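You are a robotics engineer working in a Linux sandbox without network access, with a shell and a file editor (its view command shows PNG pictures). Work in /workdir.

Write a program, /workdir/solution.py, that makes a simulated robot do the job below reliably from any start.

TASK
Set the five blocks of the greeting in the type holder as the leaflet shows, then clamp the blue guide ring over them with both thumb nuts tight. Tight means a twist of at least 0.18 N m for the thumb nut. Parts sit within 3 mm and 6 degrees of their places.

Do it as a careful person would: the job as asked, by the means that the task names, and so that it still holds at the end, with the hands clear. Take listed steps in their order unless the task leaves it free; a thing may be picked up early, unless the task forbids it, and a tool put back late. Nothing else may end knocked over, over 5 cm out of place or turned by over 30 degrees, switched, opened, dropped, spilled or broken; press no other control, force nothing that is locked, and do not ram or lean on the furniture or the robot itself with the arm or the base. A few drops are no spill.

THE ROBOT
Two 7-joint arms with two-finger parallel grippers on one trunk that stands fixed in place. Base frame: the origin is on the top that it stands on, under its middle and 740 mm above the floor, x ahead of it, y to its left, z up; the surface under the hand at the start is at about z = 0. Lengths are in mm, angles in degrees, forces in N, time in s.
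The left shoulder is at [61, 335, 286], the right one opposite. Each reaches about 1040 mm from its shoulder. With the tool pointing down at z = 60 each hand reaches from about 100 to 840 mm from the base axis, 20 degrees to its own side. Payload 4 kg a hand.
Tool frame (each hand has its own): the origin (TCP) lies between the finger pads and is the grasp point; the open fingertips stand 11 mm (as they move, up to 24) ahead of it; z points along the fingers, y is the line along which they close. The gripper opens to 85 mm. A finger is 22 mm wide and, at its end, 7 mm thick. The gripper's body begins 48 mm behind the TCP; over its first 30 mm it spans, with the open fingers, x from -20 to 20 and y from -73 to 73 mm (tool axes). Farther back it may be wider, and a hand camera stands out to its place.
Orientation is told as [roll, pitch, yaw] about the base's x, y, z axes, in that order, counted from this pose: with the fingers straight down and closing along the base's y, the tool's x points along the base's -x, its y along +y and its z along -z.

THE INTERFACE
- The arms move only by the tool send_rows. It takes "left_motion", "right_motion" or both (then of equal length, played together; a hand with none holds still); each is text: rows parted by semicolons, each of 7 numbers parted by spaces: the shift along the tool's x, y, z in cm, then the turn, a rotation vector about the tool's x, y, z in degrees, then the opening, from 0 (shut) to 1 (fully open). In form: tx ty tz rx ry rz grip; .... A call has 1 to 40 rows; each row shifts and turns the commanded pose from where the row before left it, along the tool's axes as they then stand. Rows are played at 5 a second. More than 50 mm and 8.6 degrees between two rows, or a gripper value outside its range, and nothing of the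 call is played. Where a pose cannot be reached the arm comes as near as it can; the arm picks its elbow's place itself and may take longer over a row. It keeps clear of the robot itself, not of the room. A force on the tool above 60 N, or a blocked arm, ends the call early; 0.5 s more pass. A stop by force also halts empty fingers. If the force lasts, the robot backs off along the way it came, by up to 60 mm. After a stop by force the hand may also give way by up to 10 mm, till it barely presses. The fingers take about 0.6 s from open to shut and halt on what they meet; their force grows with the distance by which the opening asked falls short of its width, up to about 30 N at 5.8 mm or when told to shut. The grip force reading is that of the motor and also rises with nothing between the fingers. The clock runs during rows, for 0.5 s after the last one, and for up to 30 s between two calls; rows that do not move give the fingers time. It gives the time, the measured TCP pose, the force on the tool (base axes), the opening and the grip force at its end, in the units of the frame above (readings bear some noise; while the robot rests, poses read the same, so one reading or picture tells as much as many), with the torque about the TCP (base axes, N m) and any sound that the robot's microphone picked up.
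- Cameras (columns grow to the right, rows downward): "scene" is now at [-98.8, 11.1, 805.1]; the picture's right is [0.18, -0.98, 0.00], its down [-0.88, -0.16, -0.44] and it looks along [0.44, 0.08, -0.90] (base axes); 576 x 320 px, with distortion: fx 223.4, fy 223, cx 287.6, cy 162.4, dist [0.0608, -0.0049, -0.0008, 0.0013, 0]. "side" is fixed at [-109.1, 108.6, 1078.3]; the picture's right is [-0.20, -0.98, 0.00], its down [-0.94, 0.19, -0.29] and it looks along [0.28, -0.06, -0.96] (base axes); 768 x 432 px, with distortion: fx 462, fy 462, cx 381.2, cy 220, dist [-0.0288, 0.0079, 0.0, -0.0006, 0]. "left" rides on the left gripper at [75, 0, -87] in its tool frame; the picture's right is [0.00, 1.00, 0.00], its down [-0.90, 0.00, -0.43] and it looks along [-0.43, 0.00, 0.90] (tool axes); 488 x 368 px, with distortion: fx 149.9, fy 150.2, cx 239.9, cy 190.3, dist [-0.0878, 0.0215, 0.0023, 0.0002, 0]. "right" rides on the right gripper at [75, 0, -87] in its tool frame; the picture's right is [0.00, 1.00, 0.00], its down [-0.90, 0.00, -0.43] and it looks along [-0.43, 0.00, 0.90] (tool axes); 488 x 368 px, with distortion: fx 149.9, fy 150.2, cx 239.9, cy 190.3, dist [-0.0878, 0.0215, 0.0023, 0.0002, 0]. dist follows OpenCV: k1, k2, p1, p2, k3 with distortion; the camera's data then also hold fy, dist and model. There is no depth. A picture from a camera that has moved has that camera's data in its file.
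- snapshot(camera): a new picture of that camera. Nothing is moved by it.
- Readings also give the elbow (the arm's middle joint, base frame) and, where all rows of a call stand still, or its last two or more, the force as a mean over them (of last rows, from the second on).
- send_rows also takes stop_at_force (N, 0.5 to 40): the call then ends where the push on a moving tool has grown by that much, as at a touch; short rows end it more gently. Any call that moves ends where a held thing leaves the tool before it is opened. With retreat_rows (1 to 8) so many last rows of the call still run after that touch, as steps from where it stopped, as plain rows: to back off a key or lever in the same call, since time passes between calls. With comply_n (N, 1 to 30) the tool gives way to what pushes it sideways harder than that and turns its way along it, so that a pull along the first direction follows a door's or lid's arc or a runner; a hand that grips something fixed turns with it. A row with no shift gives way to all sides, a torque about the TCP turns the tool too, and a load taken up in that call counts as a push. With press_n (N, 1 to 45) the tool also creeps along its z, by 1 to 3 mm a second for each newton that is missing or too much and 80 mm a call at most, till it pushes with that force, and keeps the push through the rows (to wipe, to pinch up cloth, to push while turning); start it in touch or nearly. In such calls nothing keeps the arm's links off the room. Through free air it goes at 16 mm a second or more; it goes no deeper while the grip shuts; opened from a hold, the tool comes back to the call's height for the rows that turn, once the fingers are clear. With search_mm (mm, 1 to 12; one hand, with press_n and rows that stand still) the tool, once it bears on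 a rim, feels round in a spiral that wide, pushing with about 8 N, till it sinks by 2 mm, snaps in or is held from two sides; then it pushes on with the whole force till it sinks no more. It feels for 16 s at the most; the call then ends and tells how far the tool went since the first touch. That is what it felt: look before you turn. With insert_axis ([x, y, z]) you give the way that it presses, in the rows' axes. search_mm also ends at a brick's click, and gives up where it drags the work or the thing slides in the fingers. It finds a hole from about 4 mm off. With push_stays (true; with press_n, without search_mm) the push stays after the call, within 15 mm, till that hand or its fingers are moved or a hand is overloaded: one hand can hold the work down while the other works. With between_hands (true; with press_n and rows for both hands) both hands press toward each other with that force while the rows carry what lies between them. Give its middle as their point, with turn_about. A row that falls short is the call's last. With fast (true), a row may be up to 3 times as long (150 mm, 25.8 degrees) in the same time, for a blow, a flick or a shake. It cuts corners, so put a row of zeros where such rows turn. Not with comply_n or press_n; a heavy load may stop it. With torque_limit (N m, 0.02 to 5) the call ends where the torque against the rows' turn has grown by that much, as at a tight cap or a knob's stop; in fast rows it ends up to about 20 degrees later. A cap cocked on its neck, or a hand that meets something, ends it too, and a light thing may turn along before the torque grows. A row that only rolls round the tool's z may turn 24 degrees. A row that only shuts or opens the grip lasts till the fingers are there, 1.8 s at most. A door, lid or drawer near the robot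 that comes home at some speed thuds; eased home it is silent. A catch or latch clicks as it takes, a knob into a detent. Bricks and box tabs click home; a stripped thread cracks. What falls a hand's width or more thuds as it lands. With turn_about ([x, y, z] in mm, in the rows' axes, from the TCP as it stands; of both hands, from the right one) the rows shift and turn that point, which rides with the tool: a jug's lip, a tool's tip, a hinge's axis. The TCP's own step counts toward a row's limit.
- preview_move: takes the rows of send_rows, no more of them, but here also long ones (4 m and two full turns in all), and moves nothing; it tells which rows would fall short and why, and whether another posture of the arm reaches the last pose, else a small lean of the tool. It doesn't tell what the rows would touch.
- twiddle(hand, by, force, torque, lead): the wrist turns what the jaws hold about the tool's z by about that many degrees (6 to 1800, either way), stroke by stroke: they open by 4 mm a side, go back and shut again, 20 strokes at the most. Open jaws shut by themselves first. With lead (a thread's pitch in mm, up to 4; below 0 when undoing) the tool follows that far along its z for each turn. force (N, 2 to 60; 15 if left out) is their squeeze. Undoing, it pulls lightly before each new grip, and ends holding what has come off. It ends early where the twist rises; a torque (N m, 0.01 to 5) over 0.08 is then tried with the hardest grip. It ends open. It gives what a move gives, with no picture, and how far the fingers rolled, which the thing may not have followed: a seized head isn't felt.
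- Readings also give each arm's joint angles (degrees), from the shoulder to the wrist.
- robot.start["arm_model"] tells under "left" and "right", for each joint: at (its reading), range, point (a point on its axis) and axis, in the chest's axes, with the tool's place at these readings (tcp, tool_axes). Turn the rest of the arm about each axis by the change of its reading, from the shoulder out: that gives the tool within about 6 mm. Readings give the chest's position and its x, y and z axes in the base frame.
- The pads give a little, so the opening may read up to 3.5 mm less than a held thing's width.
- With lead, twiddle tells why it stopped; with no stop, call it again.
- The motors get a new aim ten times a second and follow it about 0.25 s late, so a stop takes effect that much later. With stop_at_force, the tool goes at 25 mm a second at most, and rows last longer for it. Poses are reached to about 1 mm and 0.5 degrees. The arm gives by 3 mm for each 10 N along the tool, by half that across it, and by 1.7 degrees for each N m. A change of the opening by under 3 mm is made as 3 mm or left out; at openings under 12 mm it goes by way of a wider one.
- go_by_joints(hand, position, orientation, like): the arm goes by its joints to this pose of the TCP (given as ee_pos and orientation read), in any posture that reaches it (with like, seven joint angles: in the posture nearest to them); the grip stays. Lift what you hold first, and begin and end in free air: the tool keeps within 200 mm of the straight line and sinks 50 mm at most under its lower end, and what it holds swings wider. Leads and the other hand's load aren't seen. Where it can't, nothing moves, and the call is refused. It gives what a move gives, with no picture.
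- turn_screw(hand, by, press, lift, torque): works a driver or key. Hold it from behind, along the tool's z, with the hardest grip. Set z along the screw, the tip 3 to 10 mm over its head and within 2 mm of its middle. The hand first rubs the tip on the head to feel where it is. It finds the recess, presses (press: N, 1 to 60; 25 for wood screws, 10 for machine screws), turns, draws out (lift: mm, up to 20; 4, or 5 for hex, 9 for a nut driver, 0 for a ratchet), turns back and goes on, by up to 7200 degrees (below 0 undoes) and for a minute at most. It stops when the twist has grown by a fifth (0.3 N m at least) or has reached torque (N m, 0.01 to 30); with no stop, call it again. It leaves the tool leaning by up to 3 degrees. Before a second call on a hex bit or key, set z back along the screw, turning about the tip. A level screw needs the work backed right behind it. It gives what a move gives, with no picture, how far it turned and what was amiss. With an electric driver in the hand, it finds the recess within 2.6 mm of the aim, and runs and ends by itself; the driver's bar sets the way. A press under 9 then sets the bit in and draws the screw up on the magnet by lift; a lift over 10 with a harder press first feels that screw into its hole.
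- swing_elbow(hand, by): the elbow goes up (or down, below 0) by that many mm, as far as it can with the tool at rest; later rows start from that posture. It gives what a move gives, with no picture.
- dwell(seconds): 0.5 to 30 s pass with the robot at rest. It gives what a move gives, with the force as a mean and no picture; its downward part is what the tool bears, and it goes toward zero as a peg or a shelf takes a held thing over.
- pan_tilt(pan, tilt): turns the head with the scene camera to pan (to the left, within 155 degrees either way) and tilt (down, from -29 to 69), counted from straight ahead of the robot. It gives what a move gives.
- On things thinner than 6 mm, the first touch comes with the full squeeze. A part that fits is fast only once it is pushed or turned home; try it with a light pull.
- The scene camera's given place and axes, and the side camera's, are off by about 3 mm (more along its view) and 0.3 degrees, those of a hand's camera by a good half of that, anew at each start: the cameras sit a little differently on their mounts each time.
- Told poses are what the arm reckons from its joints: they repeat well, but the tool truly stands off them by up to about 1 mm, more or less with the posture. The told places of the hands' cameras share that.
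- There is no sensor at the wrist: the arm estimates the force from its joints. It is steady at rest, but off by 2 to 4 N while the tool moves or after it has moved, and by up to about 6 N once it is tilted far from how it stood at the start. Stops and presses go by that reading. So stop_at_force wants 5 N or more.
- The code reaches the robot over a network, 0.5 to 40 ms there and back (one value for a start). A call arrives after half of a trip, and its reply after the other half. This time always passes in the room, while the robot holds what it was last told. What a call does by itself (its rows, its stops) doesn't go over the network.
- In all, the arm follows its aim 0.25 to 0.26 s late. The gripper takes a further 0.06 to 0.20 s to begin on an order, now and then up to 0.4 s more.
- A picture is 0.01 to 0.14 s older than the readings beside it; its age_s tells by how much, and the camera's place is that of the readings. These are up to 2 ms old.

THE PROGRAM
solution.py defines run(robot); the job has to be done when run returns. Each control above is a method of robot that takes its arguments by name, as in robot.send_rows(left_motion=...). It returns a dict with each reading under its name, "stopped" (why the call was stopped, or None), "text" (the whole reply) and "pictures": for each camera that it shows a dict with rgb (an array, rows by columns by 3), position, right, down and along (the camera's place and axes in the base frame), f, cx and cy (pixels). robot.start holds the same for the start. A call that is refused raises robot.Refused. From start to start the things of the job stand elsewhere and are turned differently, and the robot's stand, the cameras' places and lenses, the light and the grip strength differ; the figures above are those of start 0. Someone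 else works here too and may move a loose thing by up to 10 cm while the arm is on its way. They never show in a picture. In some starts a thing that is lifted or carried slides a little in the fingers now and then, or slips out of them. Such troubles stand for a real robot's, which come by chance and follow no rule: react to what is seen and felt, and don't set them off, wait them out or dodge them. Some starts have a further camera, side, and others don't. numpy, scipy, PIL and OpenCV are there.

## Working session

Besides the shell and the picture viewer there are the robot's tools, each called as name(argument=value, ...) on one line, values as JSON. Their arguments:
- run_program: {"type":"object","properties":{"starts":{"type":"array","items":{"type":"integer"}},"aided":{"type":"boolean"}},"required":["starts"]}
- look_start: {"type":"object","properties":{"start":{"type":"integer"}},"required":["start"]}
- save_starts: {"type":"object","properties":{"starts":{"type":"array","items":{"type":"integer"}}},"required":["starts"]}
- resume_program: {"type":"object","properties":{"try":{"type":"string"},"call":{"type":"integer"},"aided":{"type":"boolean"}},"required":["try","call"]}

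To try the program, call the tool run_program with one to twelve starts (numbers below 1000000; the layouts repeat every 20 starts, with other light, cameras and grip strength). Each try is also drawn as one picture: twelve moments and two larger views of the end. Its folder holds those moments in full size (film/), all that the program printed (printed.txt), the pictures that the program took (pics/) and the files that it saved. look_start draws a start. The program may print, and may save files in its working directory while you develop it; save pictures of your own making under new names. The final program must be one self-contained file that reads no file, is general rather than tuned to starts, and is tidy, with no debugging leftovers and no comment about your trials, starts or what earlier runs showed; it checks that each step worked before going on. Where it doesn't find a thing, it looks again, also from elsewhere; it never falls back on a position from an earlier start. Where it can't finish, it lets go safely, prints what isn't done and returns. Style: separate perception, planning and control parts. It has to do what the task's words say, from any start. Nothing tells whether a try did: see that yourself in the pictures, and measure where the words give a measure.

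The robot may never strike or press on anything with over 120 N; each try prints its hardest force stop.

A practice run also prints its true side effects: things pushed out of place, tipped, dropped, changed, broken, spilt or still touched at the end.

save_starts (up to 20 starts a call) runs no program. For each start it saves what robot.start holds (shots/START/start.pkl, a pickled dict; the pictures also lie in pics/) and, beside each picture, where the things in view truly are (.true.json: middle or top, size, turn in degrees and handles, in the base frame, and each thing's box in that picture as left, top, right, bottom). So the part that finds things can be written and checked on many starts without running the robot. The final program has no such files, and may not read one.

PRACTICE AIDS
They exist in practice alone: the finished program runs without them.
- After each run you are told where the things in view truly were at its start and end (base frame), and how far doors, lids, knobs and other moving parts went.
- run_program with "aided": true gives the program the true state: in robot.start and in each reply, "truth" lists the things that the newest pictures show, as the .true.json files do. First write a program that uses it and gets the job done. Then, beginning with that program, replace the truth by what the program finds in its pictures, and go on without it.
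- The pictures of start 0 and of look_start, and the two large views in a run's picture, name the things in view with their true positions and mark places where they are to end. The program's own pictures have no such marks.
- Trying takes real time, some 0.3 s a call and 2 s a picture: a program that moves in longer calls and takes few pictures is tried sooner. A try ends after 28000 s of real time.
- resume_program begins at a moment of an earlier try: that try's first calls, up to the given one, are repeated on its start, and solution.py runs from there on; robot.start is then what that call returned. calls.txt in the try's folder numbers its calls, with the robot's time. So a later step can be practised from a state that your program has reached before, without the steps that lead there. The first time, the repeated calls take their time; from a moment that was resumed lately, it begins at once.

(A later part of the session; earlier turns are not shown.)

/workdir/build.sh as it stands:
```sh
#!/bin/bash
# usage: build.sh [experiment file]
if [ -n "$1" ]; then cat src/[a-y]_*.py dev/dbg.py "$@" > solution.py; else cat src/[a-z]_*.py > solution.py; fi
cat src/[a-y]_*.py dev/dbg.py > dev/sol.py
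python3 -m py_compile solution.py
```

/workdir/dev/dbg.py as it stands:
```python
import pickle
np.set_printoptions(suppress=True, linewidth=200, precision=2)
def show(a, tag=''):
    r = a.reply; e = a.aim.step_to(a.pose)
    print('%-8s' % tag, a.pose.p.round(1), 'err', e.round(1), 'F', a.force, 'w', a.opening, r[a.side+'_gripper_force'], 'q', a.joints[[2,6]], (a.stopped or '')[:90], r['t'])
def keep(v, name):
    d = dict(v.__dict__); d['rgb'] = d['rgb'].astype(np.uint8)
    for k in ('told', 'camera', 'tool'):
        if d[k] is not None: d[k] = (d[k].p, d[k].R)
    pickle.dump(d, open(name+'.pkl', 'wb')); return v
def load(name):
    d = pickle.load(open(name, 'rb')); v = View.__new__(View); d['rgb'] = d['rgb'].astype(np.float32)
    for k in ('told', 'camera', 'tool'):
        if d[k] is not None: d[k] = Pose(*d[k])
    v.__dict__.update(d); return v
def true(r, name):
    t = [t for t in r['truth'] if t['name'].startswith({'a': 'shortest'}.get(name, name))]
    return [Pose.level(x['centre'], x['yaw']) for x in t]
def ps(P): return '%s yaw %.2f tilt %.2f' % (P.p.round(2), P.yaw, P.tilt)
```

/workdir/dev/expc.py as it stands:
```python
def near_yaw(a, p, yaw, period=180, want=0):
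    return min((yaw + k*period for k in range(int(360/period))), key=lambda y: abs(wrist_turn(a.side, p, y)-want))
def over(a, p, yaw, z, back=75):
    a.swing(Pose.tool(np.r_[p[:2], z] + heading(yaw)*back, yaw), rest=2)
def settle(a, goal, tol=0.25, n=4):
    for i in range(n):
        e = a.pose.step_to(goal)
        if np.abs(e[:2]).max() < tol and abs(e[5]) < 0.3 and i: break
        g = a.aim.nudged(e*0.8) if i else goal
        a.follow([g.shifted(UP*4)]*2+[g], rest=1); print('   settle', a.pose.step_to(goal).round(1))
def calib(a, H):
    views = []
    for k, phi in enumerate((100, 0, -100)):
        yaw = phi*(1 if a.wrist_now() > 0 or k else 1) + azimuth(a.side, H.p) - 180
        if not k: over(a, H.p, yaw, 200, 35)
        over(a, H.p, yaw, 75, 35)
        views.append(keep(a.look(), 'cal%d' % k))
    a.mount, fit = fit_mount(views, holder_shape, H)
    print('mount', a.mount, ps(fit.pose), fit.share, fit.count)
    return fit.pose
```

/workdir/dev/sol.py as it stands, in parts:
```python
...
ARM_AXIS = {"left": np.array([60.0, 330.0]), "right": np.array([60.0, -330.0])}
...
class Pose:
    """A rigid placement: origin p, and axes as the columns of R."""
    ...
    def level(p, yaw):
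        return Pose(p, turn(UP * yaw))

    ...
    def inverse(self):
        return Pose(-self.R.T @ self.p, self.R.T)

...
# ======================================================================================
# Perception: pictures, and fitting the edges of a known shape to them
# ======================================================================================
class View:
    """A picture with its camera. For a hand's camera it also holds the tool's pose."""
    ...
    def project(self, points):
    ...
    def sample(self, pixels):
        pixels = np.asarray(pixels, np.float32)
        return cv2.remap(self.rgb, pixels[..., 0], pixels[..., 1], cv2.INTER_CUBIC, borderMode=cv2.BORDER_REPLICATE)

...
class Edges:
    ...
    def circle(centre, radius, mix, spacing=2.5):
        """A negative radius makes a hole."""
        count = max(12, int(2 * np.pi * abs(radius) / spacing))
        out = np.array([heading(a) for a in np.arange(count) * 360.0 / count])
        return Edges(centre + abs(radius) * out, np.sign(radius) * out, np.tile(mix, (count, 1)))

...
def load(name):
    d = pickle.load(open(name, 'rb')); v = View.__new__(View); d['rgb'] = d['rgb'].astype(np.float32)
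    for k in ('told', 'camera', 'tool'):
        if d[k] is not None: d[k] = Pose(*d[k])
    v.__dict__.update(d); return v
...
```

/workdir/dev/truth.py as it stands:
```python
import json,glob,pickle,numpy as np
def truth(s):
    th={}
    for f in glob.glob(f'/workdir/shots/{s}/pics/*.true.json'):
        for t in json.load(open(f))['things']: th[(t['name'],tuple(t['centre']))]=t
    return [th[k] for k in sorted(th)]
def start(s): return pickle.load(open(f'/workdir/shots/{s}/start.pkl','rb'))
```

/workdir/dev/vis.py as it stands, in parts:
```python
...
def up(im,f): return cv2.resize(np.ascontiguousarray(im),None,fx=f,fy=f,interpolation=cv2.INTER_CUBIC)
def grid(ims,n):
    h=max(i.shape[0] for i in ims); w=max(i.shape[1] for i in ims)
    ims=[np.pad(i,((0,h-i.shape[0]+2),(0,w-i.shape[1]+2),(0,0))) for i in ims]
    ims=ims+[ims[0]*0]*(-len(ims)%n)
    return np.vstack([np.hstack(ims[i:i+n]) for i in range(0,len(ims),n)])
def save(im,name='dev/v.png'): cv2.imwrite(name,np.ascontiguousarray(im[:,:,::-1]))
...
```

```bash
cd /workdir; ./build.sh dev/expc.py dev/exp7.py
```

```text
(no output)
```

run_program(starts=[0], aided=true)

```text
start 0: the program ran to its end; ended at 53 s after 54 calls; force stops 0; side effects: none; picture: runs/010_start0/film.png
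truly, at the start (base frame, mm): type holder middle [253.0, 108.0, 22.0], turned -79.0 degrees; have type block middle [85.0, 12.0, 12.0], turned 116.0 degrees; shortest type block middle [102.0, 133.0, 12.0], turned 146.0 degrees; day type block middle [405.0, 109.0, 12.0], turned 158.0 degrees; heart type block middle [263.0, 259.0, 12.0], turned -33.0 degrees; lovely type block middle [202.0, 253.0, 12.0], turned -97.0 degrees; guide ring middle [267.0, -141.0, 15.0], turned -101.0 degrees; thumb nut middle [391.0, 19.0, 8.0], turned -101.0 degrees; thumb nut middle [425.0, -51.0, 8.0], turned -15.0 degrees; leaflet middle [572.0, -16.0, 133.0], turned -89.0 degrees; ring rest middle [267.0, -141.0, 6.0], turned -101.0 degrees
truly, at the end (base frame, mm): type holder middle [162.0, 104.0, 22.0], turned -38.0 degrees; have type block middle [85.0, 12.0, 12.0], turned 116.0 degrees; shortest type block middle [71.0, 108.0, 12.0], turned 142.0 degrees; day type block middle [405.0, 109.0, 12.0], turned 158.0 degrees; heart type block middle [263.0, 259.0, 12.0], turned -33.0 degrees; lovely type block middle [202.0, 253.0, 12.0], turned -97.0 degrees; guide ring middle [267.0, -141.0, 15.0], turned -101.0 degrees; thumb nut middle [391.0, 19.0, 8.0], turned -101.0 degrees; thumb nut middle [425.0, -51.0, 8.0], turned -15.0 degrees; ring rest middle [267.0, -141.0, 6.0], turned -101.0 degrees; leaflet middle [572.0, -16.0, 133.0], turned -89.0 degrees
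 [[60.0, -330.0, -128.3], [63.3, -334.2, 0.0], [119.4, -297.9, 199.6], [167.0, -252.1, 399.5], [303.2, -106.5, 338.2], [374.5, -34.7, 306.9], [374.5, -34.3, 139.5]], 'axis': [[0.0, 0.0, 1.0], [-0.6212, 0.7836, 0.0], [-0.2476, -0.1963, -0.9488], [-0.7, 0.7132, 0.0351], [-0.6746, -0.6766, 0.2951], [-0.7081, 0.7062, 0.0006], [-0.0006, -0.0014, 1.0]], 'slides': [False, False, False, False, False, False, False], 'tcp': [374.6, -34.1, -2.6], 'tool_axes': [[-1.0, -0.0007, -0.0006], [-0.0007, 1.0, 0.0014], [0.0006, 0.0014, -1.0]]}
mount [ 1.06  2.   -2.25  0.04 -0.25 -0.  ] [252.79 108.39  -0.04] yaw -78.53 tilt 0.13 0.8958333333333334 559
side     [218.3 101.3  69.6] err [-0.2 -0.1 -0.4  0.  -0.1  0.2] F [0.1 0.3 0.7] w 85.3 0.1 q [26.6 58.5]  20.0
side     [287.  115.3  69.4] err [-0.1 -0.  -0.6 -0.3  0.   0.3] F [ 0.5 -1.4  1.1] w 85.3 0.1 q [ 25.4 -20.8]  28.1
down     [220.  101.5  32.2] err [ 0.2 -0.2  0.3 -0.2  0.2  0.4] F [ 0.7 -0.7  0.1] w 40.5 0.0 q [ 9.4 42.3]  36.5
shut     [220.1 101.4  32.2] err [ 0.3 -0.3  0.3 -0.1  0.2  0.1] F [ 1.  -0.3  0.1] w 24.4 29.6 q [ 9.5 42. ]  38.2
drag     [205.7  95.8  32.5] err [0. 0. 0. 0. 0. 0.] F [ 7.6 -2.8  2. ] w 24.4 30.0 q [ 7.3 46.7]  40.1
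[-0.14, -0.19, -0.35]
drag     [186.3  90.6  32.8] err [ 0.6 -0.2  0.3 -0.1 -0.1  0.2] F [ 8.8 -2.1  3.7] w 24.4 29.9 q [ 5.9 53.5]  41.9
[0.22, 0.08, -0.29]
drag     [166.6  85.3  32.6] err [ 0.9 -0.5  0.1 -0.2 -0.1 -0.2] F [10.2 -1.8  0.9] w 24.4 29.7 q [ 3.3 57.9]  43.6
[-0.02, 0.0, -0.31]
drag     [145.4  80.   32.3] err [-0.3 -0.8 -0.2 -0.4 -0.   0.1] F [ 7.7  0.1 -1.6] w 24.4 29.9 q [ 0.6 62.5]  45.3
[-0.09, 0.17, -0.13]
lift     [140.   79.7  40.5] err [0. 0. 0. 0. 0. 0.] F [ 1.4 -2.9 -9.9] w 24.4 29.8 q [-0.1 62.8]  47.6
[-0.17, -0.07, -0.3]
lift     [139.4  79.1  33.6] err [-0.6 -0.6  5.1  0.6 -0.1  0.1] F [-2.2 -5.3  1.7] w 24.4 29.5 q [-0.2 62.6]  49.9
30 215 right hand would fall short: row 8 (row 8: joint 4 at its end (1 is at the shoulder); short by 31.0 mm and 0.0 degrees; no clear posture reaches the last pose from here; it does with the tool turned b
45 215 right hand would fall short: row 8 (row 8: joint 4 at its end (1 is at the shoulder); short by 11.0 mm and 0.0 degrees; no clear posture reaches the last pose from here; it does with the tool turned b
60 205 right hand would fall short: row 8 (row 8: joint 4 at its end (1 is at the shoulder); short by 21.0 mm and 0.0 degrees; no clear posture reaches the last pose from here; it does with the tool turned b
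```

```bash
cd /workdir; tail -3 runs/010_start0/printed.txt | cut -c1-400; cat > dev/t3.py <<'EOF'
from sol import *
from vis import save, up, grid
R='runs/010_start0/'
save(grid([up(load(R+f'{k}.pkl').rgb.astype(np.uint8)[:260,60:430],2.3) for k in ('side0','side1','held','lifted')],2))
EOF
python3 dev/t3.py
```

```text
30 215 right hand would fall short: row 8 (row 8: joint 4 at its end (1 is at the shoulder); short by 31.0 mm and 0.0 degrees; no clear posture reaches the last pose from here; it does with the tool turned b
45 215 right hand would fall short: row 8 (row 8: joint 4 at its end (1 is at the shoulder); short by 11.0 mm and 0.0 degrees; no clear posture reaches the last pose from here; it does with the tool turned b
60 205 right hand would fall short: row 8 (row 8: joint 4 at its end (1 is at the shoulder); short by 21.0 mm and 0.0 degrees; no clear posture reaches the last pose from here; it does with the tool turned b
```

View /workdir/dev/v.png

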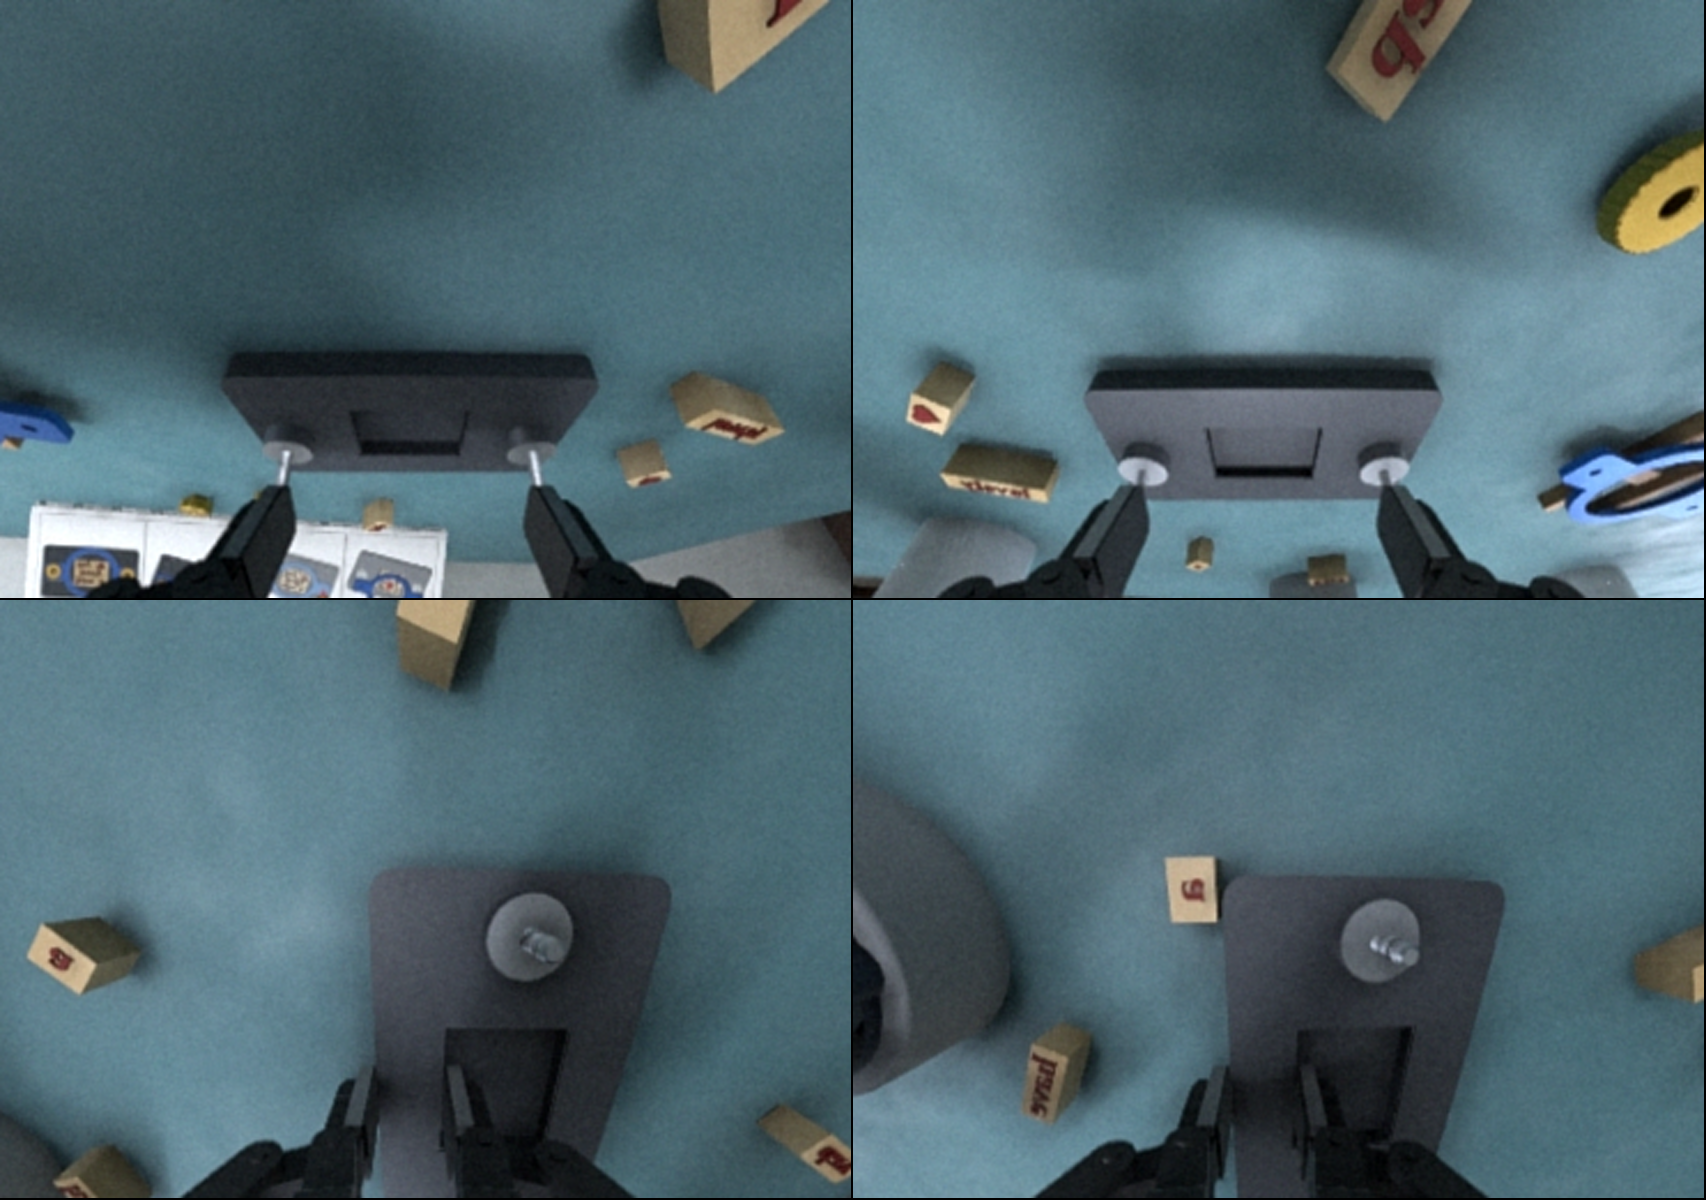

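```bash
cd /workdir; cat > dev/t4.py <<'EOF'
from sol import *
from vis import save, up, grid
from truth import truth, start
ims=[]
for s in (0,4,11,14,16,17,19,9):
    S=start(s); T=truth(s); Lf=[t for t in T if t['name']=='leaflet'][0]
    F=Pose.level([*Lf['centre'][:2],0],Lf['yaw'])
    v=View(S['pictures']['side'])
    X,Y=np.meshgrid(np.arange(-650,1000,2.),-np.arange(-250,700,2.))
    im=np.clip(v.sample(v.project(F(np.stack([X,Y,X*0],-1)))),0,255).astype(np.uint8)
    for y in (96.5,-96.5): im[int((250-y)/2),::3]=(255,0,0)
    for a in ARM_AXIS.values():
        q=F.inverse()(np.r_[a,0]); cv2.circle(im,(int((q[0]+650)/2),int((250-q[1])/2)),23,(255,255,0),1)
    cv2.putText(im,str(s),(5,25),0,1,(255,255,0),2); ims.append(im)
save(grid(ims,2))
EOF
python3 dev/t4.py
```

```text
(no output)
```

View /workdir/dev/v.png

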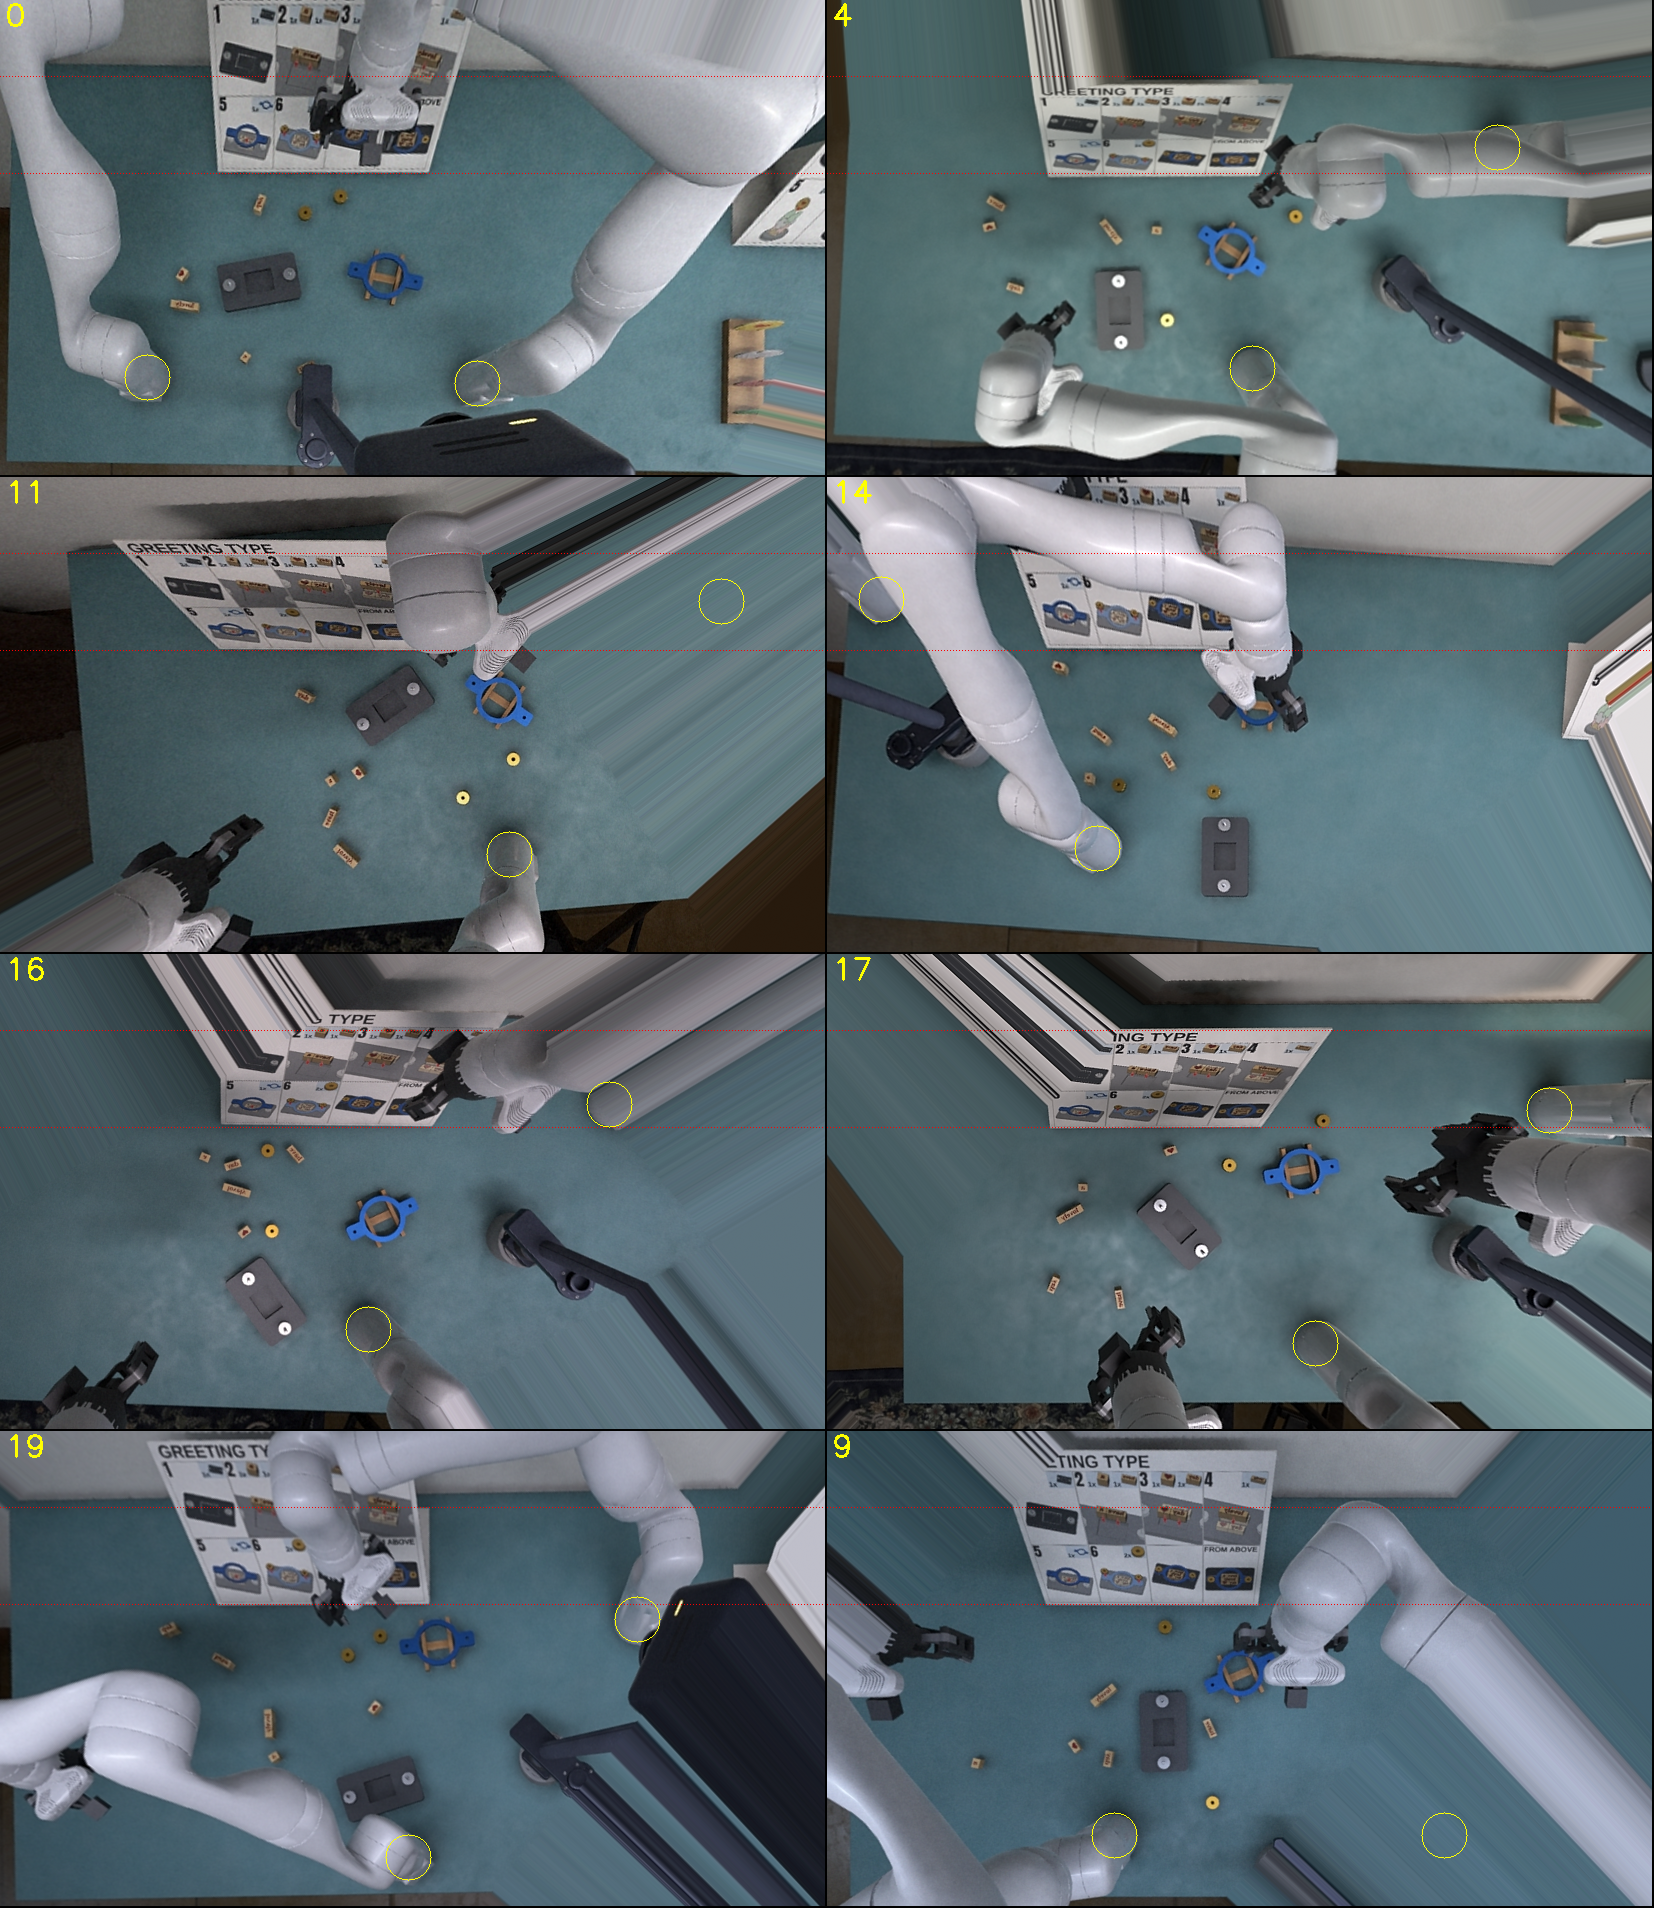

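```bash
cd /workdir; cat > dev/t5.py <<'EOF'
from sol import *
from vis import save, up, grid
from truth import truth, start
import sys
ims=[]
for s in range(20):
    S=start(s)
    for cam in sys.argv[1:]:
        v=View(S['pictures'][cam]); c=cv2.GaussianBlur(v.rgb,(0,0),0.8); r,g,b=c.transpose(2,0,1)
        t=(g-r)/(g+r+20); bg=np.log((b+5)/(g+5))
        m0=(t>0.12)&(np.abs(bg)<0.3); T=np.median(c[m0],0); bg0=np.median(bg[m0])
        teal=(t>0.055)&(bg-bg0<0.17)&(b>r)
        blue=(bg-bg0>0.2)&(b>1.5*r+10)
        warm=(r-b)/(r+b+20)>0.07
        im=(v.rgb*0.5).astype(np.uint8); im[teal]+=np.array([0,100,0],np.uint8); im[blue]=(0,0,255); im[warm]=(255,100,0)
        im=np.ascontiguousarray(im); cv2.putText(im,str(s),(5,25),0,1,(255,255,0),2); ims.append(im)
        print(s,cam,T,np.median(t[m0]).round(2),bg0.round(2))
save(cv2.resize(grid(ims,4),None,fx=.85,fy=.85,interpolation=cv2.INTER_AREA))
EOF
python3 dev/t5.py scene
```

```text
0 scene [ 69.94  96.97 104.55] 0.14 0.07
1 scene [68.32 93.77 94.62] 0.14 0.02
2 scene [64.83 89.2  92.05] 0.14 0.02
3 scene [70.09 93.69 99.44] 0.13 0.05
4 scene [61.22 81.28 80.53] 0.12 -0.01
5 scene [ 70.46  95.69 104.2 ] 0.13 0.08
6 scene [ 76.25 102.16 105.03] 0.13 0.03
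7 scene [ 90.23 127.29 136.96] 0.15 0.07
8 scene [ 87.51 115.99 119.41] 0.13 0.03
9 scene [ 71.46 102.41 120.94] 0.16 0.16
10 scene [ 75.21 105.54 115.9 ] 0.15 0.09
11 scene [107.36 147.03 155.72] 0.14 0.05
12 scene [ 95.82 128.74 135.56] 0.13 0.05
13 scene [ 77.79 111.13 126.8 ] 0.16 0.12
14 scene [ 71.82  96.63 103.72] 0.13 0.07
15 scene [ 77.68 109.78 121.14] 0.15 0.09
16 scene [ 77.16 103.18 114.11] 0.13 0.1
17 scene [ 73.02  97.87 105.06] 0.13 0.07
18 scene [ 71.14  96.31 104.36] 0.13 0.08
19 scene [ 72.45  97.88 107.96] 0.13 0.09
```

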